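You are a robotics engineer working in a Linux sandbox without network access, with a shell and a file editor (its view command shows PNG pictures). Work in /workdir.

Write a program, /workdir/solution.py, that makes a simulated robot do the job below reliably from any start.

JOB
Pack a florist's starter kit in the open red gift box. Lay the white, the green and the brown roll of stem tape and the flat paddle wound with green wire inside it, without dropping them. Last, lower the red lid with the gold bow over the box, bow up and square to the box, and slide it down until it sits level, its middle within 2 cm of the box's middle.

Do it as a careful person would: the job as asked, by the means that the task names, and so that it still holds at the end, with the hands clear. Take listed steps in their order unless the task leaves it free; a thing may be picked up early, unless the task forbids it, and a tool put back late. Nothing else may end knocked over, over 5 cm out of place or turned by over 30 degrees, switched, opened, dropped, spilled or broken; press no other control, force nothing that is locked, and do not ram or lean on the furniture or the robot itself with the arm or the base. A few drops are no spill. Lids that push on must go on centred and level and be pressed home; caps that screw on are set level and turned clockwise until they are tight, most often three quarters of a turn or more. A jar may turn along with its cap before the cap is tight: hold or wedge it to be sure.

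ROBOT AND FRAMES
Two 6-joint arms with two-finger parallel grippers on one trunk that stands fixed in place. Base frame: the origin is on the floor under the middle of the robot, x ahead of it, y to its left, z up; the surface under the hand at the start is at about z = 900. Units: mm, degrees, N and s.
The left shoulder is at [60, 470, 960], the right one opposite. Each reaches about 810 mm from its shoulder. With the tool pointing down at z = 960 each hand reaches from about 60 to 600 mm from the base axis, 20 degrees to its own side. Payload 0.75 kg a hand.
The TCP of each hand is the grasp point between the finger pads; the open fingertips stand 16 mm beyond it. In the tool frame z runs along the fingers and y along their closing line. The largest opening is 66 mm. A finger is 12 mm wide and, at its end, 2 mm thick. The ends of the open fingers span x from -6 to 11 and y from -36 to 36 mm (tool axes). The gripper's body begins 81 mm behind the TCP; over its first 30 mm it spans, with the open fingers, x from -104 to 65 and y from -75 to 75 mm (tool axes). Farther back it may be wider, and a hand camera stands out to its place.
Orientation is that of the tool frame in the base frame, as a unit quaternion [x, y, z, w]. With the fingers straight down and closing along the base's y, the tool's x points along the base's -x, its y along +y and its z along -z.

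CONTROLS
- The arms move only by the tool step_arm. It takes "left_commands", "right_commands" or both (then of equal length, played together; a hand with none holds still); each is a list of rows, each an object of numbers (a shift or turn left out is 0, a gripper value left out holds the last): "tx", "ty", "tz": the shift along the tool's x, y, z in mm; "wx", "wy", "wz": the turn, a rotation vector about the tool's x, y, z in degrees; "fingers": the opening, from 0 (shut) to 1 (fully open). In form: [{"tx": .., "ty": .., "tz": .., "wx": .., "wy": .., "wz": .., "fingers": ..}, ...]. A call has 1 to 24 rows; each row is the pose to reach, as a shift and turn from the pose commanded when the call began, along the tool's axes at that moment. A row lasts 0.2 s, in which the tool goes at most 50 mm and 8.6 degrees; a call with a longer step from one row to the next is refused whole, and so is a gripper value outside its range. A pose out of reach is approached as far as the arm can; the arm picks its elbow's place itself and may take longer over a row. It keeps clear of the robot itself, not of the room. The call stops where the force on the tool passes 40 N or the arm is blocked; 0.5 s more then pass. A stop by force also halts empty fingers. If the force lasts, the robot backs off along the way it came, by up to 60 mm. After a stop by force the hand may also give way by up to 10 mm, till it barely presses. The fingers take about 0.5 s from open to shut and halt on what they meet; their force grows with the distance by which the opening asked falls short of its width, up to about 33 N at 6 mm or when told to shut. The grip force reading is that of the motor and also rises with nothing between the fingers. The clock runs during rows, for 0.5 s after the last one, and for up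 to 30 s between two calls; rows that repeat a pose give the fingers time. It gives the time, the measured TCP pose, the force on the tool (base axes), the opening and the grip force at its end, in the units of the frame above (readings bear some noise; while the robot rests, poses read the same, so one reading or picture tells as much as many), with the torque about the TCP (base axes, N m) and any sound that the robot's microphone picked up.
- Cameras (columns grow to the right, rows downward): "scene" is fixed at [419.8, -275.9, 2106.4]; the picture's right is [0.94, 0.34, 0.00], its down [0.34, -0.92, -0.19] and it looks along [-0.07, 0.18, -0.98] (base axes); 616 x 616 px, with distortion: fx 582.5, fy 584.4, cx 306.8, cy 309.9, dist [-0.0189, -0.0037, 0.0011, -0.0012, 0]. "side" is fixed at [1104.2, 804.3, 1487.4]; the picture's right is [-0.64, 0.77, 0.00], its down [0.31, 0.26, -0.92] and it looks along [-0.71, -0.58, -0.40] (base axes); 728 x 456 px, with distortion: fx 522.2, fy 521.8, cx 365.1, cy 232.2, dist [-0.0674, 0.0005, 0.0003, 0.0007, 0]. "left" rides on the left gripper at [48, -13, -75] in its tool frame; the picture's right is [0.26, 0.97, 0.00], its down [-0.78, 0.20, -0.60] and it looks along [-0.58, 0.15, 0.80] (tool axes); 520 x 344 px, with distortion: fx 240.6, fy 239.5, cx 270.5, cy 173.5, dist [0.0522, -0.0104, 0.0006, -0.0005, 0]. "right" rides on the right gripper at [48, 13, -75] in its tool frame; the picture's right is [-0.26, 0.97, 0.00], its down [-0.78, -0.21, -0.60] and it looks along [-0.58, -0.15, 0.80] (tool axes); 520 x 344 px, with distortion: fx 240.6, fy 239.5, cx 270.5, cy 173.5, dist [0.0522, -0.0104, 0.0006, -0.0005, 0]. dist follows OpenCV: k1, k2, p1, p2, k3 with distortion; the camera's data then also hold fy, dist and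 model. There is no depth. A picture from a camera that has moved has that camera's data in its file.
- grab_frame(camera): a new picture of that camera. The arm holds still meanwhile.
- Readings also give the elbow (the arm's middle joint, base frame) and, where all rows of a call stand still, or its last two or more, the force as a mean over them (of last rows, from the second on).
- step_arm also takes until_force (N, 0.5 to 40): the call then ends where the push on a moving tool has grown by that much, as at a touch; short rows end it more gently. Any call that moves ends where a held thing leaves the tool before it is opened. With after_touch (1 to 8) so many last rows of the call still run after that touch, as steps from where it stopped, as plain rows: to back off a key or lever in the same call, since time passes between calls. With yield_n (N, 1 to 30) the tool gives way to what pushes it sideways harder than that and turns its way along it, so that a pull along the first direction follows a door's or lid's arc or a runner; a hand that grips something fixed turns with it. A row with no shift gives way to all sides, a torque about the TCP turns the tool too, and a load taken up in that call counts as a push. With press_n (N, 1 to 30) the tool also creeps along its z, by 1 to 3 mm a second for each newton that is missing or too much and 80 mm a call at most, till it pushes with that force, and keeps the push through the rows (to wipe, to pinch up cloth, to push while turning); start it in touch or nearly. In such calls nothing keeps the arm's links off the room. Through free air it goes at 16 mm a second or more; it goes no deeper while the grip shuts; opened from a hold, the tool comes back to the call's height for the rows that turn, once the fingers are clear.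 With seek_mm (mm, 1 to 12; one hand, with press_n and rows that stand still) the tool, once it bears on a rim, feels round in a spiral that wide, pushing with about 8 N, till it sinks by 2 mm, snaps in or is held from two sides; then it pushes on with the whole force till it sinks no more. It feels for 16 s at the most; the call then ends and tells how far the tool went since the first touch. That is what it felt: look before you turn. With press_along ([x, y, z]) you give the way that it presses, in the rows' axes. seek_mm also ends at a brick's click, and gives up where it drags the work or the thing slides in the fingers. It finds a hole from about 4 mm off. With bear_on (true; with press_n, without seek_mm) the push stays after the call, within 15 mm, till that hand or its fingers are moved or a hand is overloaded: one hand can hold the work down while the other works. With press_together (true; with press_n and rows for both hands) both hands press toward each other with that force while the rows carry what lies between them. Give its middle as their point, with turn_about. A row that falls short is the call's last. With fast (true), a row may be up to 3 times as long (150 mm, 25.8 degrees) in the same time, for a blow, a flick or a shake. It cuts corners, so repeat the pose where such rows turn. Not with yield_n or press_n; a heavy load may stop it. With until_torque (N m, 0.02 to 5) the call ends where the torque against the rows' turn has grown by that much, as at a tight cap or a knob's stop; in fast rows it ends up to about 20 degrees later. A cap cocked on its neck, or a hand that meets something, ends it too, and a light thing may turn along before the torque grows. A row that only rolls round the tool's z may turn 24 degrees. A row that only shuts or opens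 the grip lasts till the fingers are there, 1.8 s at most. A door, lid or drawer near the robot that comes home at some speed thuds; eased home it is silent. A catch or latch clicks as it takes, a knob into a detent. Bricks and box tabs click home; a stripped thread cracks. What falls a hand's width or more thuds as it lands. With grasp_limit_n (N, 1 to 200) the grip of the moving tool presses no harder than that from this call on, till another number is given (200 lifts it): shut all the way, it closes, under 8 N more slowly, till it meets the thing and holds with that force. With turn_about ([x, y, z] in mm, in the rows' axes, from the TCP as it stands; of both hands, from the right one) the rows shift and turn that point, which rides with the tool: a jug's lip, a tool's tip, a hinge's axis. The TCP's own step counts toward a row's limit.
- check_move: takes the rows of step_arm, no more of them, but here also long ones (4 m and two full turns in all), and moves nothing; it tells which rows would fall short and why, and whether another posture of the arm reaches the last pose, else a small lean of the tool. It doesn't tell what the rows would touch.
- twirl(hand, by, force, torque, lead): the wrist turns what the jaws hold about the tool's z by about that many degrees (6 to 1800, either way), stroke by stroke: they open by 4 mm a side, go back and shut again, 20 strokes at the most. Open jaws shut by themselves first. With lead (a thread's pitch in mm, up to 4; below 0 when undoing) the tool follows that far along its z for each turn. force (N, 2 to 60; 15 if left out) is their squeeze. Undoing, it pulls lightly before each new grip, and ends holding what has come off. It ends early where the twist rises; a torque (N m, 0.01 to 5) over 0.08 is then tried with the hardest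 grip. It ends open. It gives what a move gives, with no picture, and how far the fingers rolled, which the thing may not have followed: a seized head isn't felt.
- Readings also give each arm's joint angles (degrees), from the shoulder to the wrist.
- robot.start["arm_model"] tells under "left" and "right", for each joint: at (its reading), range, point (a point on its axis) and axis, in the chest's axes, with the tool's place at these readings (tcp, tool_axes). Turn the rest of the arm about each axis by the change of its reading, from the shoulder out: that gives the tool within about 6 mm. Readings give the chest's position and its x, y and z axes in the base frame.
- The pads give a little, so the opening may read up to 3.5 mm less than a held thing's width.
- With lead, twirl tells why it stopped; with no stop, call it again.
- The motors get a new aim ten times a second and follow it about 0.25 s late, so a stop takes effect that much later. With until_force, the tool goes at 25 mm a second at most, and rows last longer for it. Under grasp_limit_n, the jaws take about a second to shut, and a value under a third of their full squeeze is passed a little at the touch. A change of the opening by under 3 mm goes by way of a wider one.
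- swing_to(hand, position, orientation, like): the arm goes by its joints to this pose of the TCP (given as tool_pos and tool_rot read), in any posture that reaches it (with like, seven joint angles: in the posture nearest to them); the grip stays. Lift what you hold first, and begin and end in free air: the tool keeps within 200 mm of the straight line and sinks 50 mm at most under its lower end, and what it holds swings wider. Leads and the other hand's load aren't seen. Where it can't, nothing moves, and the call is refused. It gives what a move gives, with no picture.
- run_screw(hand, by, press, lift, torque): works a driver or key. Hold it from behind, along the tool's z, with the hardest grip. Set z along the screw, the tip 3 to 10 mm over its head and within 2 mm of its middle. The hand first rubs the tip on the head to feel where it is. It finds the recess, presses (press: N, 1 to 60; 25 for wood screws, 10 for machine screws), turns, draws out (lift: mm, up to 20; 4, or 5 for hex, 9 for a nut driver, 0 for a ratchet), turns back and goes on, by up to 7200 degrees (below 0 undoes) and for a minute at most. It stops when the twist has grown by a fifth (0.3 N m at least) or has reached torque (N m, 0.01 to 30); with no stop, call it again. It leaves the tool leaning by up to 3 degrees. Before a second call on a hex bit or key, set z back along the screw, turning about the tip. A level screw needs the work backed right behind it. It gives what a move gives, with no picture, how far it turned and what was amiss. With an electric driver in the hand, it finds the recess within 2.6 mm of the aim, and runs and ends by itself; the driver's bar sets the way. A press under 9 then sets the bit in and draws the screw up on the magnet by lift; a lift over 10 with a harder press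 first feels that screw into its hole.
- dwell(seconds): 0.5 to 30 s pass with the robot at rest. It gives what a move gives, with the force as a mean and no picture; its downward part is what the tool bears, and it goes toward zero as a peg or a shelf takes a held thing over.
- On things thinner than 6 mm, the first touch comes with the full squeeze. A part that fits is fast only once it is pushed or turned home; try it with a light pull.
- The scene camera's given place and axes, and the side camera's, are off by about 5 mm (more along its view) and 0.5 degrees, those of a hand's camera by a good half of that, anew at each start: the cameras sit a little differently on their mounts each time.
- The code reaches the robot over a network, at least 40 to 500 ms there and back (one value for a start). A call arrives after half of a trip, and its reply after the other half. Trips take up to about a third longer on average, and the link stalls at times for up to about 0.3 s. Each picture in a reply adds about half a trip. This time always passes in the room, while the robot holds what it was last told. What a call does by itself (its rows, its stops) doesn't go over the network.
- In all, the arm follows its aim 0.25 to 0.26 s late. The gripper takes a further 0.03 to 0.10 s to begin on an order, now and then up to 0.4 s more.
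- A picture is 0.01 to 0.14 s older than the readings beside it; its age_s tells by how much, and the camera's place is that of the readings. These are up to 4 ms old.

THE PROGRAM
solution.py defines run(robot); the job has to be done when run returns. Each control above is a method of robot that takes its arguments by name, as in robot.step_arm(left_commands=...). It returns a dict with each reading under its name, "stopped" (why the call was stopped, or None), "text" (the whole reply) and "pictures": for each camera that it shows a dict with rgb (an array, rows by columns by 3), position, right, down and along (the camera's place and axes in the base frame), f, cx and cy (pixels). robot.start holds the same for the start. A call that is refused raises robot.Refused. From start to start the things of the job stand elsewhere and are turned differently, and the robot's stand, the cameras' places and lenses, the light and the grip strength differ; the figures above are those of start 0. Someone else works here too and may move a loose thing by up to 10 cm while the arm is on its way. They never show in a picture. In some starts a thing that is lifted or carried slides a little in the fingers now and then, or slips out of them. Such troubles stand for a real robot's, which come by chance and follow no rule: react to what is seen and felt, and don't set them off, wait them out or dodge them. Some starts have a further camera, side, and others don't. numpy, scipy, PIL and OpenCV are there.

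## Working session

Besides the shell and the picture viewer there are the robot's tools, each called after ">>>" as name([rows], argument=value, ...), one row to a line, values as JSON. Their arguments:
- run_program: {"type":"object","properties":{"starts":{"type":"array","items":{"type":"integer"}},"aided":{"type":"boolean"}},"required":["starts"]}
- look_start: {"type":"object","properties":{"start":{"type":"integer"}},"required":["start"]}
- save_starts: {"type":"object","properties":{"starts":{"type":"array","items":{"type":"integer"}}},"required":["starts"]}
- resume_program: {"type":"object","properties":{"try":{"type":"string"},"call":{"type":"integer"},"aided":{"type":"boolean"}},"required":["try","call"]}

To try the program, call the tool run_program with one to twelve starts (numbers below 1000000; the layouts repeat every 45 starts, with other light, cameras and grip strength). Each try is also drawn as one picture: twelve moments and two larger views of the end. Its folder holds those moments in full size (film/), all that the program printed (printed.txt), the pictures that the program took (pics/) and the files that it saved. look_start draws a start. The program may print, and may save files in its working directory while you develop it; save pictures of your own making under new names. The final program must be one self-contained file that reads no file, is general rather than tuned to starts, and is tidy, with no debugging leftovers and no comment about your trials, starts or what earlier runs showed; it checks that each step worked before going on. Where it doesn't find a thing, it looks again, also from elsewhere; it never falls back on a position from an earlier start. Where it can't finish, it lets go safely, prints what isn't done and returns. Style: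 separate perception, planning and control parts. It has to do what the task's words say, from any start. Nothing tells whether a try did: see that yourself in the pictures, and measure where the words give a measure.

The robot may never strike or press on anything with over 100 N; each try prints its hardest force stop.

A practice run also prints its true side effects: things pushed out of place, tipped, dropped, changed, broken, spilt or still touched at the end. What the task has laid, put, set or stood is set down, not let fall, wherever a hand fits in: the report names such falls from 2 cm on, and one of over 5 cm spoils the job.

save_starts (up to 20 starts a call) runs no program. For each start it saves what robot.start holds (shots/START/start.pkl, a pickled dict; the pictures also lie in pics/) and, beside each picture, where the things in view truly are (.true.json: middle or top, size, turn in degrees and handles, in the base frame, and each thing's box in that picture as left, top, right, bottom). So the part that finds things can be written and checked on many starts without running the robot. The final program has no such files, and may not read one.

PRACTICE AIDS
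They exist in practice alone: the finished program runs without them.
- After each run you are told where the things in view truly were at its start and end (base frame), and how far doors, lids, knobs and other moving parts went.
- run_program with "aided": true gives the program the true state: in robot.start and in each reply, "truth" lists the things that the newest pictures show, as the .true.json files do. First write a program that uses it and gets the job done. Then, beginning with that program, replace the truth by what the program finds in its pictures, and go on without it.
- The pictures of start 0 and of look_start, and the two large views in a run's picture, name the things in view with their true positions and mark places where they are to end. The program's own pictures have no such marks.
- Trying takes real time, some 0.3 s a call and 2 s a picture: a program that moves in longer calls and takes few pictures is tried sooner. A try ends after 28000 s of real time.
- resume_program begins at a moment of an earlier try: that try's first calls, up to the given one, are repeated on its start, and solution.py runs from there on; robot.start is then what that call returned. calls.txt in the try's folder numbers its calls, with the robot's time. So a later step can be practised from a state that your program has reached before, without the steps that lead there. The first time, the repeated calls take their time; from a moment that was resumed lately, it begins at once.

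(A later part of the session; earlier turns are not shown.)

View /workdir/v/a.png

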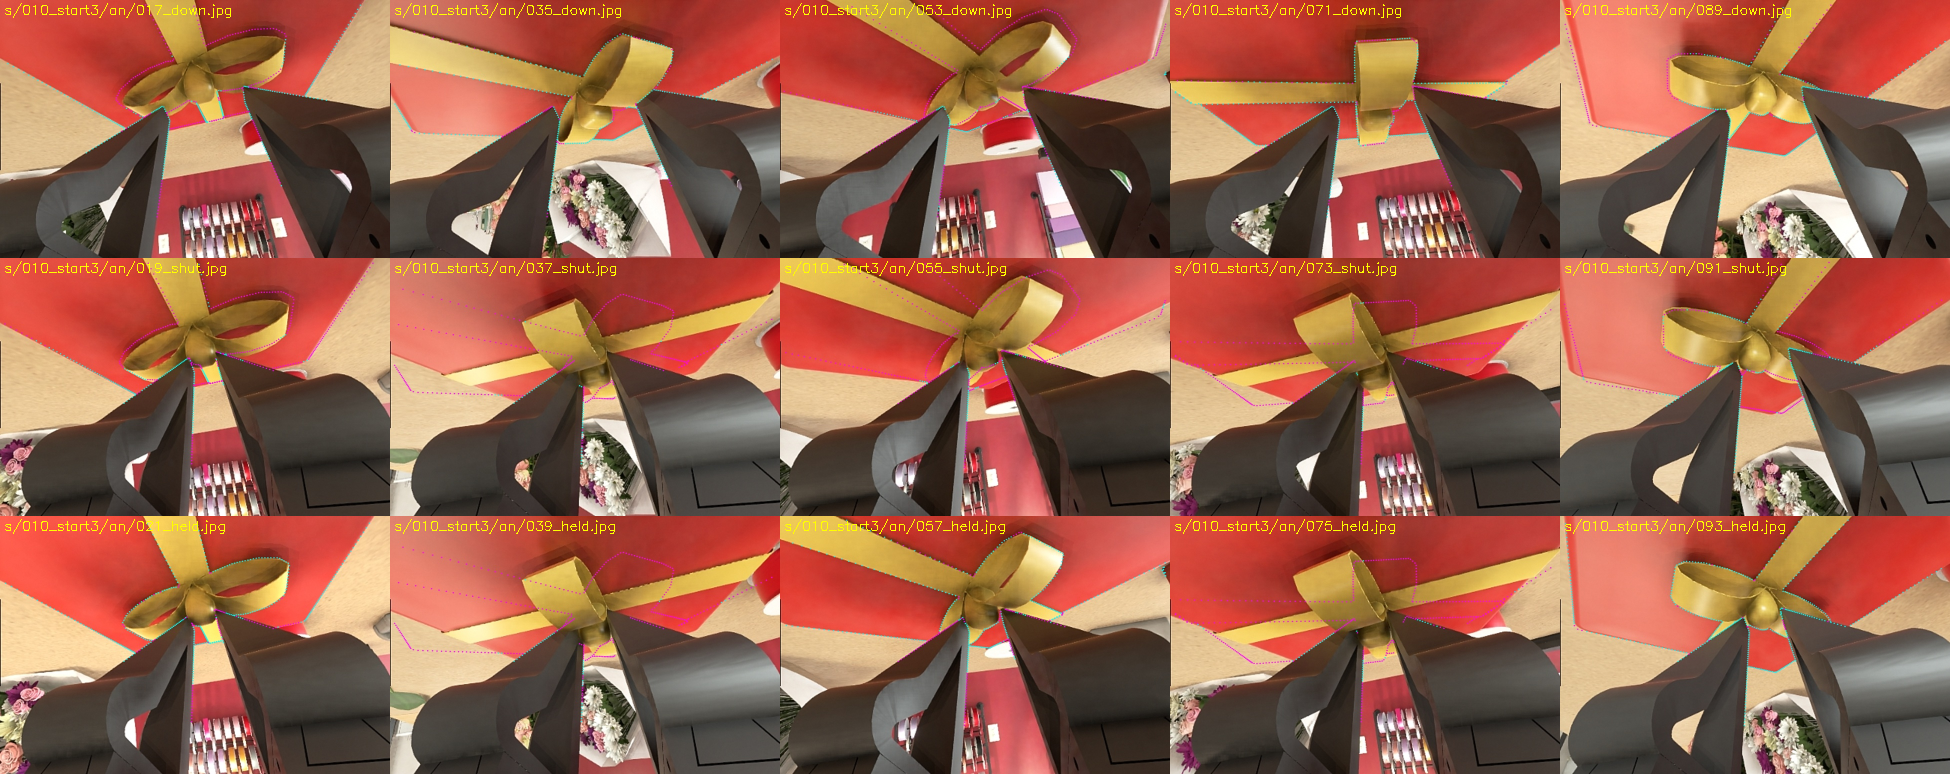

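```bash
cd /workdir; ls; ls src dev runs; wc -l src/*.py; cat dev/build.sh; cat src/a_geometry.py src/b_shapes.py
```

```text
dev
pics
runs
shots
solution.py
src
start0
v
dev:
__pycache__
build.sh
cams.pkl
crop.py
dims.py
exp.py
lag.pkl
lib.py
list.py
montage.py
probe.py
t1.py
t10.py
t11.py
t12.py
t2.py
t3.py
t4.py
t5.py
t6.py
t7.py
t8.py
t9.py
tri.py
tri2.py
util.py

runs:
003_start0
004_start14
004_start2
004_start3
004_start7
005_start7
006_start7
007_start1
007_start4
007_start9
008_start2
009_start14
010_start3

src:
a_geometry.py
b2_kinematics.py
b_shapes.py
c2_locate.py
c_perception.py
d_world.py
e_planning.py
f_control.py
g_job.py
  196 src/a_geometry.py
  129 src/b2_kinematics.py
   79 src/b_shapes.py
   78 src/c2_locate.py
  255 src/c_perception.py
  140 src/d_world.py
  213 src/e_planning.py
   89 src/f_control.py
  147 src/g_job.py
 1326 total
cd /workdir; cat src/*.py > dev/lib.py
import itertools
from dataclasses import dataclass, field, replace

import cv2
import numpy as np
from scipy.linalg import block_diag
from scipy.spatial import ConvexHull
from scipy.spatial.transform import Rotation

# ======================================================================================
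# Geometry (mm and degrees, in the robot's base frame unless told otherwise)
# ======================================================================================

UP = np.array([0.0, 0.0, 1.0])


def turn(vector):
    """Rotation matrix of a rotation vector in degrees."""
    return cv2.Rodrigues(np.radians(np.asarray(vector, float)))[0]


def turn_vector(matrix):
    return Rotation.from_matrix(matrix).as_rotvec(degrees=True)


def wrap(angle, period=360.0):
    return (angle + period / 2) % period - period / 2


def heading(vectors):
    return np.degrees(np.arctan2(vectors[..., 1], vectors[..., 0]))


def direction(angles):
    """Level unit vectors with these headings."""
    angles = np.radians(angles)
    return np.stack([np.cos(angles), np.sin(angles), 0 * angles], axis=-1)


def length(vector):
    return float(np.linalg.norm(vector))


def unit(vectors):
    return vectors / np.maximum(np.linalg.norm(vectors, axis=-1, keepdims=True), 1e-9)


def doubt(shift, angle):
    """The covariance of a pose from the spreads of its shift and turn (one number or three each)."""
    return np.diag(np.maximum(np.r_[np.ones(3) * shift, np.ones(3) * angle], 1e-3) ** 2)


class Pose:
    """A rigid placement: origin p and axes R (as columns). It may also hold an array of them."""

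    def __init__(self, p=(0, 0, 0), R=np.eye(3)):
        self.p = np.asarray(p, float)
        self.R = np.asarray(R, float)

    @staticmethod
    def level(x, y, z, yaw=0.0):
        return Pose((x, y, z), turn((0, 0, yaw)))

    @staticmethod
    def array(poses):
        return Pose([pose.p for pose in poses], [pose.R for pose in poses])

    def __getitem__(self, index):
        return Pose(self.p[index], self.R[index])

    def __matmul__(self, other):
        return Pose(self.p + (self.R @ other.p[..., None])[..., 0], self.R @ other.R)

    def inverse(self):
        return Pose(-self.R.T @ self.p, self.R.T)

    def apply(self, points):
        turned = np.asarray(points, float) @ np.swapaxes(self.R, -1, -2)
        return turned + (self.p if self.p.ndim == 1 else self.p[..., None, :])

    def local(self, points):
        return (np.asarray(points, float) - self.p) @ self.R

    def shifted(self, shift):
        return Pose(self.p + shift, self.R)

    def nudged(self, step):
        """Shifted by step[:3] and turned about its own origin by step[3:], in outer axes."""
        return Pose(self.p + step[:3], turn(step[3:]) @ self.R)

    def step_to(self, other):
        return np.r_[other.p - self.p, turn_vector(other.R @ self.R.T)]

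    def way_to(self, other, pace, turning=5.0):
        """Poses on the straight way to another, no more than pace and turning apart."""
        step = self.step_to(other)
        count = int(max(length(step[:3]) / pace, length(step[3:]) / turning)) + 1
        return [self.nudged(step * (k + 1) / count) for k in range(count)]

    @property
    def yaw(self):
        return heading(self.R[..., 0])

    @property
    def tilt(self):
        return float(np.degrees(np.arccos(np.clip(self.R[2, 2], -1, 1))))


class Solid:
    """A convex piece of one material."""

    def __init__(self, corners, material):
        self.corners = np.asarray(corners, float)
        self.material = material
        hull = ConvexHull(self.corners)
        self.planes = np.unique(hull.equations.round(6), axis=0)
        self.facets = hull.equations
        self.sides = np.array([(i, j) for i, row in enumerate(hull.neighbors) for j in row if i < j])
        self.edges = self.corners[[np.intersect1d(*hull.simplices[pair]) for pair in self.sides]]

    def outline(self, eye):
        """The edges that bound it as seen from eye."""
        facing = self.facets[:, :3] @ eye + self.facets[:, 3] > 0
        return self.edges[facing[self.sides[:, 0]] != facing[self.sides[:, 1]]]

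    def entry(self, eye, rays):
        """How far along each ray from eye it begins (inf where the ray misses)."""
        height = self.planes[:, :3] @ eye + self.planes[:, 3]
        rate = rays @ self.planes[:, :3].T
        rate[np.abs(rate) < 1e-9] = 1e-9
        reach = -height / rate
        near = np.where(rate < 0, reach, -np.inf).max(axis=1)
        far = np.where(rate > 0, reach, np.inf).min(axis=1)
        return np.where((near < far) & (near > 0), near, np.inf)

    def gap(self, points):
        """Roughly how far the points are outside it (below zero: inside)."""
        return (points @ self.planes[:, :3].T + self.planes[:, 3]).max(axis=-1)


def dotted(corners, spacing):
    """Points along the closed line through the corners."""
    return np.concatenate([np.linspace(a, b, int(length(b - a) / spacing) + 1, endpoint=False)
                           for a, b in zip(corners, np.roll(corners, -1, axis=0))])


def block(xs, ys, zs, material, rounding=0.0):
    corners = np.array(list(itertools.product(xs, ys, zs)), float)
    if rounding:
        outward = np.sign(corners - corners.mean(axis=0))
        ways = unit(np.array(list(itertools.product((0, 1), repeat=3))[1:], float))
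        corners = np.concatenate([corners + rounding * outward * (way - 1) for way in ways])
    return Solid(corners, material)


def disc(radius, zs, material, sides=24):
    angles = np.arange(sides) * 2 * np.pi / sides
    radius = radius / np.sqrt(np.cos(np.pi / sides))
    return Solid([(radius * np.cos(a), radius * np.sin(a), z) for a in angles for z in zs], material)


def both(half):
    return (-half, half)


class Frame:
    """A pose that may ride on another frame and may carry solids."""

    def __init__(self, pose, parent=None, solids=(), name=""):
        self.pose, self.parent, self.solids, self.name = pose, parent, solids, name

    @property
    def world(self):
        return self.parent.world @ self.pose if self.parent else self.pose

    def rides_on(self, other):
        return self is other or (self.parent is not None and self.parent.rides_on(other))

    def attach(self, parent):
        """Ride on another frame (None: on none) from now on, without moving."""
        world = self.world
        self.parent, self.pose = parent, parent.world.inverse() @ world if parent else world

    def corners(self):
        return self.world.apply(np.concatenate([solid.corners for solid in self.solids]))

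    def gap(self, points, above=-np.inf, most=15.0):
        """How far the points are from those of its solids that stand higher than above, up to most."""
        pose, corners = self.world, self.corners()
        gaps = np.full(points.shape[:-1], most)
        near = np.all((points > corners.min(axis=0) - most) & (points < corners.max(axis=0) + most), axis=-1)
        local = pose.local(points[near])
        for solid in self.solids:
            if pose.apply(solid.corners)[:, 2].max() > above:
                gaps[near] = np.minimum(gaps[near], solid.gap(local))
        return gaps


# ======================================================================================
# Shapes of the things and of the hand. A thing's origin is the middle of its foot.
# ======================================================================================

TABLE_Z = 900.0
ROLL_RADIUS, ROLL_HEIGHT, CORE_RADIUS = 33.0, 13.0, 12.6
PADDLE_HEIGHT, PADDLE_WIDTH = 18.3, 49.0
BOX_HALF, BOX_INNER_HALF, BOX_HEIGHT, BOX_FLOOR = 80.1, 77.5, 72.1, 3.5
LID_HALF, LID_HEIGHT, LID_DEPTH, KNOT_HEIGHT, BOW_SKEW = 84.35, 30.8, 28.0, 52.5, 8.0
FINGER_REACH, FULL_OPENING = 16.0, 66.0

COLOURS = {
    "table": (172, 138, 104), "red": (186, 70, 60), "gold": (206, 168, 85),
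    "lining": (184, 169, 153), "white": (230, 218, 200), "green": (92, 116, 71),
    "brown": (116, 88, 66), "core": (176, 146, 110), "hole": (64, 49, 35),
    "wire": (49, 90, 43), "wood": (192, 156, 105), "finger": (60, 58, 58),
}


def roll_shape(colour):
    return [disc(ROLL_RADIUS, (0, ROLL_HEIGHT), colour),
            disc(CORE_RADIUS + 2, (ROLL_HEIGHT, ROLL_HEIGHT + 0.05), "core", 16),
            disc(CORE_RADIUS, (ROLL_HEIGHT, ROLL_HEIGHT + 0.1), "hole", 16)]


def paddle_shape():
    return [block(both(41.8), both(PADDLE_WIDTH / 2), (0, PADDLE_HEIGHT), "wire", rounding=5.7),
            block((41.8, 59.8), both(20), (8, 11), "wood"),
            block((-59.8, -41.8), both(20), (8, 11), "wood")]


def box_shape():
    solids = [block(both(BOX_INNER_HALF), both(BOX_INNER_HALF), (0, BOX_FLOOR), "lining")]
    for inner, outer, material in ((BOX_HALF - 0.6, BOX_HALF, "red"),
                                   (BOX_INNER_HALF, BOX_HALF - 0.6, "lining")):
        for side in (-1, 1):
            across = (side * inner, side * outer)
            solids.append(block(across, both(outer), (0, BOX_HEIGHT), material))
            solids.append(block(both(outer), across, (0, BOX_HEIGHT), material))
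    return solids


def lid_shape():
    """The ribbon runs along y, the loops of the bow nearly along x."""
    top, skin = LID_HEIGHT, 0.4
    solids = [block(both(LID_HALF), both(LID_HALF), (0, top), "red", rounding=2.9),
              block(both(9), both(LID_HALF + skin), (top, top + skin), "gold"),
              block(both(8), both(9), (top, KNOT_HEIGHT), "gold", rounding=4.5)]
    angles = np.arange(12) * np.pi / 6
    for side in (-1, 1):
        solids.append(block(both(9), (side * LID_HALF, side * (LID_HALF + skin)), (0, top), "gold"))
        loop = [(side * (23.3 + 23 * np.cos(a)), y, top + 10.5 + 10.1 * np.sin(a) + 2.3 * np.cos(a))
                for a in angles for y in both(9)]
        solids.append(Solid(Pose.level(0, 0, 0, BOW_SKEW).apply(loop), "gold"))
    return solids


def finger_shape(side):
    """In the tool's axes, with the pad at y = 0."""
    blade = [(x, y, FINGER_REACH) for x in (-1.8, 8.3) for y in (-0.1, 0.3)]
    blade += [(x, y, -40) for x, y in ((19.7, 24), (17.7, 4), (-20.8, 4.8), (-15, 24))]
    root = [(x, y, z) for x, z in ((19, -32), (24, -40), (24, -52), (19, -66), (-22, -40), (-30, -66))
            for y in (3, 29)]
    return [Solid(np.array(corners) * (1, side, 1), material)
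            for corners, material in ((blade, "finger"), (root, "arm"))]


def gripper_shape():
    """The rail, the block ahead of it, the camera's stalk and the wrist, in the tool's axes."""
    return [block((-22, 34), both(77), (-111, -80), "arm"),
            block((-104, 0), both(25), (-130, -80), "arm"),
            block((0, 65), both(30), (-115, -76), "arm"),
            block((-30, 50), both(32), (-215, -111), "arm")]


def link_shape(reach):
    return [block((-70, 40), both(36), (-35, reach + 30), "arm")]
```

```bash
cd /workdir; cat src/b2_kinematics.py src/c_perception.py
```

```text
# ======================================================================================
# Kinematics: six joints (waist, shoulder, elbow, forearm roll, wrist bend, tool roll)
# ======================================================================================

class Linkage:
    """One arm's joints. With all angles zero it points straight up, the tool's axes as the base's."""

    AXES = np.eye(3)[[2, 1, 1, 2, 1, 2]]

    def __init__(self, start, side):
        model = start["arm_model"][side]
        points = np.array(model["point"]) + start["chest position"]
        self.shoulder = points[1]
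        self.upper, self.fore = length(points[3] - points[1]), length(points[5] - points[3])
        self.hand = length(np.array(model["tcp"]) - model["point"][5])

    def chain(self, joints):
        """The pose of the tool, and a point and the direction of each joint's axis."""
        pose, points, axes = Pose(self.shoulder), [], []
        for angle, axis, link in zip(joints, self.AXES, (0, self.upper, self.fore, 0, self.hand, 0)):
            points.append(pose.p)
            axes.append(pose.R @ axis)
            pose = pose @ Pose(R=turn(angle * axis)) @ Pose((0, 0, link))
        return pose, np.array(points), np.array(axes)

    def wrist(self, tool):
        return tool.p - self.hand * tool.R[..., 2] - self.shoulder

    def stretch(self, tool):
        """Distance from the shoulder to the wrist."""
        return np.linalg.norm(self.wrist(tool), axis=-1)

    def joints(self, tool):
        """Joint angles with the elbow up and the wrist bent downward."""
        wrist, span = self.wrist(tool), self.stretch(tool)
        cosine = (span ** 2 - self.upper ** 2 - self.fore ** 2) / (2 * self.upper * self.fore)
        elbow = np.arccos(np.clip(cosine, -1, 1))
        shoulder = (np.arccos(wrist[..., 2] / span)
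                    - np.arctan2(self.fore * np.sin(elbow), self.upper + self.fore * np.cos(elbow)))
        waist, pitch = heading(wrist), np.asarray(shoulder + elbow)[..., None]
        along, across = direction(waist) * np.sin(pitch) + UP * np.cos(pitch), direction(waist + 90)
        m = np.stack([np.cross(across, along), across, along], axis=-2) @ tool.R
        bend = np.degrees(np.arccos(np.clip(m[..., 2, 2], -1, 1)))
        return np.stack([waist, np.degrees(shoulder), np.degrees(elbow),
                         heading(m[..., 2]), bend, heading(m[..., 2, :] * (-1, 1, 1))], axis=-1)


class Calibration:
    """Learns from the hand's pictures how the true hand differs from the readings.

    Its values are the joints' offsets, their sag, a tool offset and a base offset."""

    SPREADS = np.r_[1.2, 1.5, 1.5, 2, 2, 3, 0.8, 0.8, 0.4, 1, 1, 1, 0.3, 0.3, 0.3, 6, 6, 4, 0.4, 0.4, 0.4]
    SCATTER = doubt(0.8, 0.25)

    def __init__(self, linkage):
        self.linkage = linkage
        self.values = np.zeros(len(self.SPREADS))
        self.covariance = np.diag(self.SPREADS ** 2)

    def slopes(self, reading):
        _, points, axes = self.linkage.chain(self.linkage.joints(reading))
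        joints = np.vstack([np.radians(np.cross(axes, reading.p - points)).T, axes.T])
        levers = ((reading.p - points) * np.cross(UP, axes)).sum(axis=1)
        sag = joints[:, [1, 2, 4]] * levers[[1, 2, 4]] / (500, 500, 200)
        return np.c_[joints, sag, block_diag(reading.R, reading.R), np.eye(6)]

    def true(self, reading):
        return reading.nudged(self.slopes(reading) @ self.values)

    def reading_for(self, pose):
        reading = pose
        for _ in range(3):
            reading = reading.nudged(self.true(reading).step_to(pose))
        return reading

    def doubt(self, reading):
        slopes = self.slopes(reading)
        return slopes @ self.covariance @ slopes.T + self.SCATTER

    def learn(self, reading, seen, doubt_left):
        before = self.doubt(reading)
        gain = self.covariance @ self.slopes(reading).T @ np.linalg.inv(before)
        self.values = self.values + gain @ self.true(reading).step_to(seen)
        self.covariance = self.covariance - gain @ (before - doubt_left) @ gain.T


class ArmModel:
    """Where an arm, its hand, fingers and camera truly are, as far as that is known."""

    def __init__(self, start, side):
        self.side = side
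        self.linkage = Linkage(start, side)
        self.calibration = Calibration(self.linkage)
        self.hand = Frame(Pose(), solids=gripper_shape())
        self.fingers = [Frame(Pose(), self.hand, finger_shape(sign)) for sign in (-1, 1)]
        self.links = [Frame(Pose(), solids=link_shape(r)) for r in (self.linkage.upper, self.linkage.fore)]
        self.camera, self.camera_doubt = None, doubt(3, 0.3)
        self.correction = Pose()
        self.read(start)

    def read(self, reply):
        value = {key[len(self.side) + 1:]: reply[key] for key in reply if key.startswith(self.side + "_")}
        self.reading = Pose(value["tool_pos"], Rotation.from_quat(value["tool_rot"]).as_matrix())
        self.joint_readings = list(value["joint angles"])
        self.opening, self.force = value["gripper_width"], np.array(value["force"])
        self.joints = self.linkage.joints(self.reading)
        self.hand.pose = self.calibration.true(self.reading) @ self.correction
        for sign, finger in zip((-1, 1), self.fingers):
            finger.pose = Pose((0, sign * self.opening / 2, 0))
        points = self.linkage.chain(self.joints)[1]
        for link, point, pitch in zip(self.links, points[1:], np.cumsum(self.joints[1:3])):
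            link.pose = Pose(point, turn(self.joints[0] * UP) @ turn((0, pitch, 0)))

    def learn(self, doubt_left):
        """Takes the hand's pose, as just fitted to a picture, for the true one."""
        self.calibration.learn(self.reading, self.hand.pose, doubt_left)
        self.correction = self.calibration.true(self.reading).inverse() @ self.hand.pose

    def reading_for(self, pose):
        return self.calibration.reading_for(pose @ self.correction.inverse())

    def stretch(self, pose):
        return self.linkage.stretch(self.reading_for(pose))

    def outward(self, point):
        return heading(point - self.linkage.shoulder)


# ======================================================================================
# Perception: the outlines of the shapes are fitted to colour steps in the pictures
# ======================================================================================

def tone(rgb):
    """Colour as log ratios and (less trusted) log brightness: steps in it hardly depend on light."""
    r, g, b = np.moveaxis(np.log(np.asarray(rgb, np.float32) + 12), -1, 0)
    return np.stack([0.2 * (r + g + b), r - g, g - b], axis=-1)


MATERIALS = list(COLOURS) + ["arm"]
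TONES = tone(list(COLOURS.values()) + [COLOURS["finger"]])


class Picture:
    """One picture and its camera, a frame with axes right, down and along."""

    def __init__(self, data, camera=None):
        self.rgb = np.asarray(data["rgb"], np.float32)
        self.tone = tone(cv2.GaussianBlur(self.rgb, (0, 0), 0.6))
        self.size = np.array(self.rgb.shape[1::-1])
        self.focal = np.array([data["f"], data.get("fy", data["f"])], float)
        self.centre = np.array([data["cx"], data["cy"]], float)
        self.dist = np.asarray(data.get("dist", np.zeros(5)), float)
        self.camera = camera or Frame(self.given_pose(data))

    @staticmethod
    def given_pose(data):
        u, _, v = np.linalg.svd(np.array([data["right"], data["down"], data["along"]], float).T)
        return Pose(data["position"], u @ v)

    def project(self, points):
        """Pixels of points; those far outside the view get a pixel outside the picture."""
        q = self.camera.world.local(points)
        x, y = np.moveaxis(q[..., :2] / np.maximum(q[..., 2:], 1e-3), -1, 0)
        r2 = np.minimum(x * x + y * y, 3.0)
        k1, k2, p1, p2, k3 = self.dist
        gain = 1 + r2 * (k1 + r2 * (k2 + r2 * k3))
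        bent = np.stack([x * gain + 2 * p1 * x * y + p2 * (r2 + 2 * x * x),
                         y * gain + 2 * p2 * x * y + p1 * (r2 + 2 * y * y)], axis=-1)
        return np.where((r2 < 3.0)[..., None], bent * self.focal + self.centre, -1e4)

    def rays(self, pixels):
        flat = (np.asarray(pixels, float).reshape(-1, 1, 2) - self.centre) / self.focal
        flat = cv2.undistortPoints(flat, np.eye(3), self.dist)[:, 0]
        return unit(np.c_[flat, np.ones(len(flat))]) @ self.camera.world.R.T

    def on_level(self, pixels, z):
        eye, rays = self.camera.world.p, self.rays(pixels)
        return eye + rays * ((z - eye[2]) / rays[:, 2])[:, None]

    def holds(self, pixels, margin=3):
        return np.all((pixels >= margin) & (pixels <= self.size - 1 - margin), axis=-1)


def lookup(image, pixels):
    pixels = np.ascontiguousarray(pixels, np.float32)
    return cv2.remap(image, pixels, None, cv2.INTER_LINEAR, borderMode=cv2.BORDER_REPLICATE)


def cast(eye, rays, bodies):
    """Distance, material and body (-1: the table) that each ray meets first."""
    depth = np.full(len(rays), np.inf)
    material, owner = np.zeros(len(rays), int), np.full(len(rays), -1)
    for index, body in enumerate(bodies):
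        pose = body.world
        local_eye, local_rays = pose.local(eye), rays @ pose.R
        for solid in body.solids:
            entry = solid.entry(local_eye, local_rays)
            nearer = entry < depth
            depth[nearer], owner[nearer] = entry[nearer], index
            material[nearer] = MATERIALS.index(solid.material)
    return depth, material, owner


class Outline:
    """Points on the visible edges of the tracked bodies, and the colour step due at each."""

    SPACING = 3.0

    def __init__(self, picture, tracked, bodies):
        self.picture = picture
        eye = picture.camera.world.p
        parts = [self.edge_points(body, eye) for body in tracked]
        points, tangents = (np.concatenate([part[i] for part in parts]) for i in (0, 1))
        owner = np.concatenate([np.full(len(part[0]), i) for i, part in enumerate(parts)])
        pixels = picture.project(points)
        keep = picture.holds(pixels, 5)
        points, tangents, owner, pixels = points[keep], tangents[keep], owner[keep], pixels[keep]
        along = unit(picture.project(points + 0.1 * tangents) - pixels)
        normals = along[:, ::-1] * (1, -1)
        keep, steps = self.visible_steps(points, pixels, normals, tracked, bodies)
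        self.points, self.owner, self.pixels = points[keep], owner[keep], pixels[keep]
        self.normals, self.steps = normals[keep], steps[keep]

    def edge_points(self, body, eye):
        pose = body.world
        edges = pose.apply(np.concatenate([solid.outline(pose.local(eye)) for solid in body.solids]))
        spans = edges[:, 1] - edges[:, 0]
        sights = edges.mean(axis=1) - eye
        seen = np.linalg.norm(np.cross(spans, sights), axis=1) / (sights ** 2).sum(axis=1)
        counts = np.minimum(np.round(seen * self.picture.focal[0] / self.SPACING), 80).astype(int)
        edge = np.repeat(np.arange(len(edges)), counts)
        share = (np.arange(len(edge)) - (np.cumsum(counts) - counts)[edge] + 0.5) / counts[edge]
        return edges[edge, 0] + spans[edge] * share[:, None], unit(spans[edge])

    def visible_steps(self, points, pixels, normals, tracked, bodies):
        count, eye = len(points), self.picture.camera.world.p
        if not count:
            return np.zeros(0, bool), np.zeros((0, 3))
        probes = np.concatenate([pixels + shift * normals for shift in (0, -1.5, 1.5, -5, 5)])
        depth, material, owner = (a.reshape(5, count) for a in cast(eye, self.picture.rays(probes), bodies))
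        distance = np.linalg.norm(points - eye, axis=1)
        steps = TONES[material[2]] - TONES[material[1]]
        foreign = np.array([body not in tracked for body in bodies] + [False])[owner]
        masked = (material == MATERIALS.index("arm")) | (foreign & (material == MATERIALS.index("finger")))
        hidden = (depth[0] < distance - 3) | (masked & (depth < distance + 40)).any(axis=0)
        hidden |= (np.maximum(depth[1], depth[2]) < distance - 3)
        return ~hidden & (np.linalg.norm(steps, axis=1) > 0.1), steps

    def likeness(self, found):
        """How well found colour steps (points by tries by 3) agree with those due, from 0 to 1."""
        due = np.linalg.norm(self.steps, axis=1)[:, None]
        part = np.maximum(np.einsum("ntc,nc->nt", found, self.steps) / due, 0)
        agreement = part ** 2 / ((found ** 2).sum(axis=2) + 1e-4)
        return agreement * np.tanh(part / (0.3 * due + 0.06))

    def search(self, reach):
        """Offset along each normal to the best colour step within reach, and its likeness."""
        offsets = np.arange(-reach - 3.5, reach + 3.6, 0.5)
        lines = self.pixels[:, None] + offsets[:, None] * self.normals[:, None]
        sideways = self.normals[:, None, ::-1] * (1, -1)
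        tones, rgb = (sum(lookup(image, lines + k * sideways) for k in (-1, 0, 1)) / 3
                      for image in (self.picture.tone, self.picture.rgb))
        likeness = self.likeness(tones[:, 6:] - tones[:, :-6])[:, 4:-4]
        contrast = np.linalg.norm(rgb[:, 4:] - rgb[:, :-4], axis=2)[:, 4:-4]
        before, at, after = contrast[:, :-2], contrast[:, 1:-1], contrast[:, 2:]
        offsets = offsets[7:-7]
        merit = likeness * ((at >= before) & (at >= after)) * (1 - 0.4 * (offsets / reach) ** 2)
        best = np.arange(len(merit)), merit.argmax(axis=1)
        fine = 0.25 * (after - before)[best] / np.maximum((2 * at - before - after)[best], 1e-3)
        return offsets[best[1]] + np.clip(fine, -0.25, 0.25), likeness[best] * (merit[best] > 0)

    def best_shifts(self, reach, count=3):
        """The few shifts of the whole outline within reach that suit the picture best."""
        grid = np.arange(-reach, reach + 0.1, 2.0)
        shifts = np.stack(np.meshgrid(grid, grid), axis=-1).reshape(-1, 2)
        smooth = cv2.GaussianBlur(self.picture.tone, (0, 0), 1.2)
        spots = (self.pixels[:, None] + shifts).astype(np.float32)
        across = 3 * self.normals[:, None].astype(np.float32)
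        score = self.likeness(lookup(smooth, spots + across) - lookup(smooth, spots - across)).mean(axis=0)
        peaks = score == cv2.dilate(score.reshape(len(grid), -1), np.ones((5, 5))).ravel()
        return shifts[np.argsort(-score * peaks)[:count]]

    def slopes(self, tracked, frames):
        """How far each point moves along its normal for a small step of each frame."""
        gradient = np.stack([((self.picture.project(self.points + 0.1 * axis) - self.pixels)
                              * self.normals).sum(axis=1) / 0.1 for axis in np.eye(3)], axis=1)
        columns = []
        for frame in frames:
            rides = np.array([body.rides_on(frame) for body in tracked], float)[self.owner]
            sign = rides - self.picture.camera.rides_on(frame)
            axes = frame.parent.world.R if frame.parent else np.eye(3)
            moment = np.radians(np.cross(self.points - frame.world.p, gradient))
            columns.append(sign[:, None] * np.c_[gradient @ axes, moment @ axes])
        return np.hstack(columns)


@dataclass
class Fit:
    """The outcome of a fit: matched and due edge points of each body, and the doubt left."""
    matched: dict
    due: dict
    doubt: dict
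    cost: float

    def share(self, *bodies):
        bodies = bodies or self.due
        return sum(self.matched[b] for b in bodies) / max(sum(self.due[b] for b in bodies), 1)

    def confirms(self, body, share=0.5, points=12):
        return self.matched[body] >= points and self.share(body) >= share

    @property
    def merit(self):
        return self.share() - 0.004 * self.cost


class Fitter:
    """Moves some frames till the outlines suit the pictures. A frame's doubt is its pose's covariance."""

    NOISE = 1.5

    def __init__(self, pictures, tracked, bodies, doubts):
        self.pictures, self.tracked, self.bodies = pictures, list(tracked), list(bodies)
        self.frames = list(doubts)
        self.priors = [frame.pose for frame in self.frames]
        self.stiffness = np.linalg.inv(block_diag(*doubts.values()))

    def offset(self):
        return np.concatenate([prior.step_to(f.pose) for prior, f in zip(self.priors, self.frames)])

    def place(self, poses):
        for frame, pose in zip(self.frames, poses):
            frame.pose = pose

    def outlines(self):
        found = (Outline(picture, self.tracked, self.bodies) for picture in self.pictures)
        return [outline for outline in found if len(outline.points)]

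    def solve(self, slopes, offsets, weights, scale):
        step, offset = np.zeros(slopes.shape[1]), self.offset()
        for width in (3 * scale, 2 * scale, scale, scale):
            robust = weights / (1 + ((offsets - slopes @ step) / width) ** 2) ** 2 / self.NOISE ** 2
            normal = slopes.T @ (slopes * robust[:, None]) + self.stiffness
            step = np.linalg.solve(normal, slopes.T @ (robust * offsets) - self.stiffness @ offset)
        self.place([f.pose.nudged(part) for f, part in zip(self.frames, step.reshape(-1, 6))])
        return step, normal

    def refine(self, reaches=(8, 5, 3, 3)):
        matched, due = np.zeros((2, len(self.tracked)))
        normal = self.stiffness
        for reach in reaches:
            outlines = self.outlines()
            if not outlines:
                break
            slopes = np.vstack([o.slopes(self.tracked, self.frames) for o in outlines])
            offsets, weights = np.hstack([o.search(reach) for o in outlines])
            step, normal = self.solve(slopes, offsets, weights, 0.5 + reach / 3)
            owner = np.concatenate([o.owner for o in outlines])
            good = (np.abs(offsets - slopes @ step) < 1.5) & (weights > 0.3)
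            matched, due = (np.bincount(owner, w, len(self.tracked)) for w in (good, None))
        left = np.linalg.inv(normal)
        doubts = {f: left[6 * i:6 * i + 6, 6 * i:6 * i + 6] for i, f in enumerate(self.frames)}
        return Fit(dict(zip(self.tracked, matched)), dict(zip(self.tracked, due)), doubts,
                   self.offset() @ self.stiffness @ self.offset())

    def search(self, reach, reaches=(10, 6, 4, 3, 3)):
        """Like refine, for outlines that may be many pixels off in the first picture."""
        start = [frame.pose for frame in self.frames]
        outline = Outline(self.pictures[0], self.tracked, self.bodies)
        if not len(outline.points):
            return self.refine(reaches)
        slopes, tries = outline.slopes(self.tracked, self.frames), []
        for shift in outline.best_shifts(reach):
            self.place(start)
            self.solve(slopes, outline.normals @ shift, np.full(len(slopes), 20 / len(slopes)), reach)
            tries.append((self.refine(reaches), [frame.pose for frame in self.frames]))
            if tries[-1][0].merit > 0.75:
                break
        fit, poses = max(tries, key=lambda entry: entry[0].merit)
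        self.place(poses)
        return fit
```

```bash
cd /workdir; cat src/c2_locate.py src/d_world.py
```

```text
def edge_field(tones):
    """Strength and direction of the edges in a picture, as two maps (the angle is doubled)."""
    tones = cv2.GaussianBlur(np.float32(tones), (0, 0), 1.0)
    gx, gy = np.gradient(tones, axis=(0, 1))
    power = (gx ** 2 + gy ** 2).sum(axis=-1) + 0.02 ** 2
    return [np.nan_to_num(part.sum(axis=-1) / power) for part in (gx ** 2 - gy ** 2, 2 * gx * gy)]


def correlate(image, kernel):
    return cv2.filter2D(np.float32(image), -1, np.float32(kernel), borderType=cv2.BORDER_CONSTANT)


class TopView:
    """The scene camera's picture redrawn as seen from straight above."""

    CELL = 3.0
    CORNER = np.array([160.0, -640.0])
    SHAPE = (270, 427)

    def __init__(self, picture):
        self.picture = picture
        self.cells = self.CORNER + self.CELL * np.moveaxis(np.indices(self.SHAPE), 0, -1)
        middle = self.at_height(TABLE_Z)[40:200, 85:340]
        self.cast_of_light = np.nanmedian(middle, axis=(0, 1)) - TONES[0]

    def at_height(self, z):
        pixels = self.picture.project(np.dstack([self.cells, np.full(self.SHAPE, z)]))
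        return np.where(self.picture.holds(pixels, 0)[..., None], lookup(self.picture.tone, pixels), np.nan)

    def resemblance(self, tones, material):
        width = 0.085 + 0.25 * length(TONES[material] - TONES[0])
        misfit = (tones - self.cast_of_light - TONES[material]) / (1.4, 1, 1) / width
        return np.nan_to_num(1 / (1 + (misfit ** 2).sum(axis=-1)))

    def stencil(self, solids, yaw):
        """The material in each cell of a shape seen from above."""
        half = int(max(length(c[:2]) for solid in solids for c in solid.corners) / self.CELL) + 4
        stencil = np.zeros((2 * half + 1,) * 2, np.uint8)
        for solid in sorted(solids, key=lambda solid: solid.corners[:, 2].max()):
            corners = Pose.level(0, 0, 0, yaw).apply(solid.corners)[:, 1::-1] / self.CELL + half
            cv2.fillConvexPoly(stencil, cv2.convexHull(np.int32(16 * corners)),
                               MATERIALS.index(solid.material), shift=4)
        return stencil

    def likely_poses(self, solids, yaws, z=TABLE_Z, count=4):
        """The level poses at which the colours and edges of a shape suit the picture best."""
        tones = self.at_height(z + np.median([solid.corners[:, 2].max() for solid in solids]))
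        edges, scores = edge_field(tones), []
        colours = {m: self.resemblance(tones, m) for m in {MATERIALS.index(s.material) for s in solids}}
        for yaw in yaws:
            stencil = self.stencil(solids, yaw)
            parts = {m: (stencil == m) / np.sqrt((stencil == m).sum() + 1) for m in colours}
            colour = sum(correlate(colours[m], part) for m, part in parts.items()) / sum(parts.values()).sum()
            due = edge_field(TONES[stencil])
            edge = sum(map(correlate, edges, due)) / np.hypot(*due).sum()
            scores.append(colour * np.maximum(edge, 0))
        best = np.max(scores, axis=0)
        peaks = best * (best == cv2.dilate(best, np.ones((11, 11))))
        spots = zip(*np.unravel_index(np.argsort(-peaks, axis=None)[:count], self.SHAPE))
        return [Pose.level(*self.cells[spot], z, yaws[np.argmax([s[spot] for s in scores])]) for spot in spots]

    def bare_table(self):
        """Cells of the table's colour, also where shaded or reddened by the light from the box."""
        misfit = self.at_height(TABLE_Z) - self.cast_of_light - TONES[0]
        misfit[..., 1] -= np.clip(misfit[..., 1], 0, 0.2)
        bare = np.uint8(((misfit / (0.43, 0.085, 0.085)) ** 2).sum(axis=-1) < 1)
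        return cv2.morphologyEx(cv2.medianBlur(bare, 5), cv2.MORPH_OPEN, np.ones((5, 5))) > 0

    def hidden_by(self, bodies):
        eye, hidden = self.picture.camera.world.p, np.zeros(self.SHAPE, np.uint8)
        for body in bodies:
            sights = body.corners() - eye
            shadow = eye + sights * (TABLE_Z - eye[2]) / sights[:, 2:]
            cells = (shadow[:, :2] - self.CORNER) / self.CELL
            cv2.fillConvexPoly(hidden, cv2.convexHull(np.int32(cells[:, ::-1].round())), 1)
        return cv2.dilate(hidden, np.ones((7, 7))) > 0


class Thing(Frame):
    """A thing of the job; period is the turn after which it looks the same (0: any)."""

    def __init__(self, name, solids, period):
        super().__init__(Pose(), solids=solids, name=name)
        self.period = period
        self.found = False

    def yaws(self, step):
        return np.arange(0, self.period, step) if self.period else np.zeros(1)

    def loose(self, shift, angle):
        """The doubt of a thing that may have slid and turned on what it rests on."""
        return doubt((shift, shift, 0), (0, 0, angle if self.period else 0))

    def foot(self):
        """The middles of small patches under it, and points round its edge, in its own axes."""
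        flat = np.concatenate([solid.corners for solid in self.solids]) * (1, 1, 0)
        edge = dotted(flat[ConvexHull(flat[:, :2]).vertices], 10)
        return np.concatenate([edge * scale for scale in (1, 0.8, 0.55)])


class Table:
    """Where the table is bare, and where things stand on it that aren't part of the job."""

    CLUTTER_HEIGHT = 85.0

    def __init__(self, view, bodies):
        self.view = view
        bare = view.bare_table()
        count, labels, stats, _ = cv2.connectedComponentsWithStats(np.uint8(bare))
        main = labels == 1 + stats[1:, cv2.CC_STAT_AREA].argmax()
        top = cv2.fillConvexPoly(np.zeros(view.SHAPE, np.uint8), cv2.convexHull(cv2.findNonZero(np.uint8(main))), 1)
        clutter = np.uint8((top > 0) & ~bare & ~view.hidden_by(bodies))
        clutter = cv2.morphologyEx(clutter, cv2.MORPH_OPEN, np.ones((6, 6)))
        self.to_clutter, self.to_edge = (view.CELL * cv2.distanceTransform(mask, cv2.DIST_L2, 5)
                                         for mask in (1 - clutter, top))

    def at(self, distances, points):
        cells = np.clip(np.rint((points[..., :2] - self.view.CORNER) / self.view.CELL),
                        0, np.array(self.view.SHAPE) - 1).astype(int)
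        return distances[cells[..., 0], cells[..., 1]]

    def gap(self, points):
        return np.maximum(self.at(self.to_clutter, points), points[..., 2] - TABLE_Z - self.CLUTTER_HEIGHT)

    def inside(self, points):
        return self.at(self.to_edge, points)


class World:
    """Where the things are. The scene camera sets the frame, and the hands are calibrated to it."""

    def __init__(self, robot, arms):
        self.robot, self.arms = robot, arms
        self.box, self.lid = Thing("box", box_shape(), 90), Thing("lid", lid_shape(), 180)
        self.rolls = [Thing(colour + " roll", roll_shape(colour), 0) for colour in ("white", "green", "brown")]
        self.paddle = Thing("paddle", paddle_shape(), 180)
        self.kit = self.rolls + [self.paddle]
        self.things = [self.box, self.lid] + self.kit
        self.table = None
        pictures = robot.start["pictures"]
        self.scene_camera = Frame(Picture.given_pose(pictures["scene"]))
        for arm in arms:
            arm.camera = Frame(arm.reading.inverse() @ Picture.given_pose(pictures[arm.side]), arm.hand)

    def picture(self, arm=None):
        name, camera = (arm.side, arm.camera) if arm else ("scene", self.scene_camera)
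        return Picture(self.robot.grab_frame(camera=name)["pictures"][name], camera)

    def known(self):
        return [thing for thing in self.things if thing.found]

    def bodies(self):
        """All that may hide something."""
        return self.known() + [part for arm in self.arms for part in [arm.hand] + arm.fingers + arm.links]

    def load(self, arm):
        return next((thing for thing in self.things if thing.parent is arm.hand), None)

    def find(self, thing, view):
        """Looks for a thing all over the table."""
        thing.found, tries = True, []
        for thing.pose in view.likely_poses(thing.solids, thing.yaws(10)):
            fit = Fitter([view.picture], [thing], self.bodies(), {thing: thing.loose(5, 8)}).refine((6, 4, 3, 3))
            tries.append((fit.share() * fit.confirms(thing), thing.pose))
            if tries[-1][0] > 0.75:
                break
        share, thing.pose = max(tries, key=lambda entry: entry[0])
        thing.found = share > 0

    def survey(self):
        """Checks on all that stands on the table in a picture of the scene camera."""
        picture = self.picture()
        view = TopView(picture)
        for thing in self.things:
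            if thing.parent:
                continue
            if thing.found:
                fit = Fitter([picture], [thing], self.bodies(), {thing: thing.loose(4, 4)}).refine((5, 3, 3))
                if fit.confirms(thing, 0.55) or fit.due[thing] < 12:
                    continue
            self.find(thing, view)
        if self.table is None and self.known():
            doubts = {thing: thing.loose(30, 10) for thing in self.known()}
            doubts[self.scene_camera] = doubt((5, 5, 9), 0.5)
            Fitter([picture], self.known(), self.bodies(), doubts).refine((4, 3, 3))
        self.table = Table(view, self.bodies())

    def check_camera(self, arm, picture):
        """Fits the camera's place on the hand to the fingers."""
        before = arm.camera.pose
        fit = Fitter([picture], arm.fingers, self.bodies(), {arm.camera: arm.camera_doubt}).search(14)
        if fit.share() > 0.5:
            arm.camera_doubt = fit.doubt[arm.camera] + doubt(0.1, 0.02)
        else:
            arm.camera.pose = before

    def look(self, arm, doubts, reach=12, with_scene=False):
        """Fits the hand, and the things in doubt, to a picture from the hand."""
        pictures = [self.picture(arm)] + ([self.picture()] if with_scene else [])
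        if not self.load(arm):
            self.check_camera(arm, pictures[0])
        fitter = Fitter(pictures, self.known(), self.bodies(),
                        {arm.hand: arm.calibration.doubt(arm.reading), **doubts})
        fit = fitter.refine((10, 6, 4, 3))
        if fit.share(*doubts) < 0.7:
            near = fit, [frame.pose for frame in fitter.frames]
            fitter.place(fitter.priors)
            fit = fitter.search(reach)
            if fit.merit < near[0].merit + 0.03:
                fit = near[0]
                fitter.place(near[1])
        if fit.share(*doubts) > 0.45:
            arm.learn(fit.doubt[arm.hand])
        else:
            fitter.place(fitter.priors)
        return fit
```

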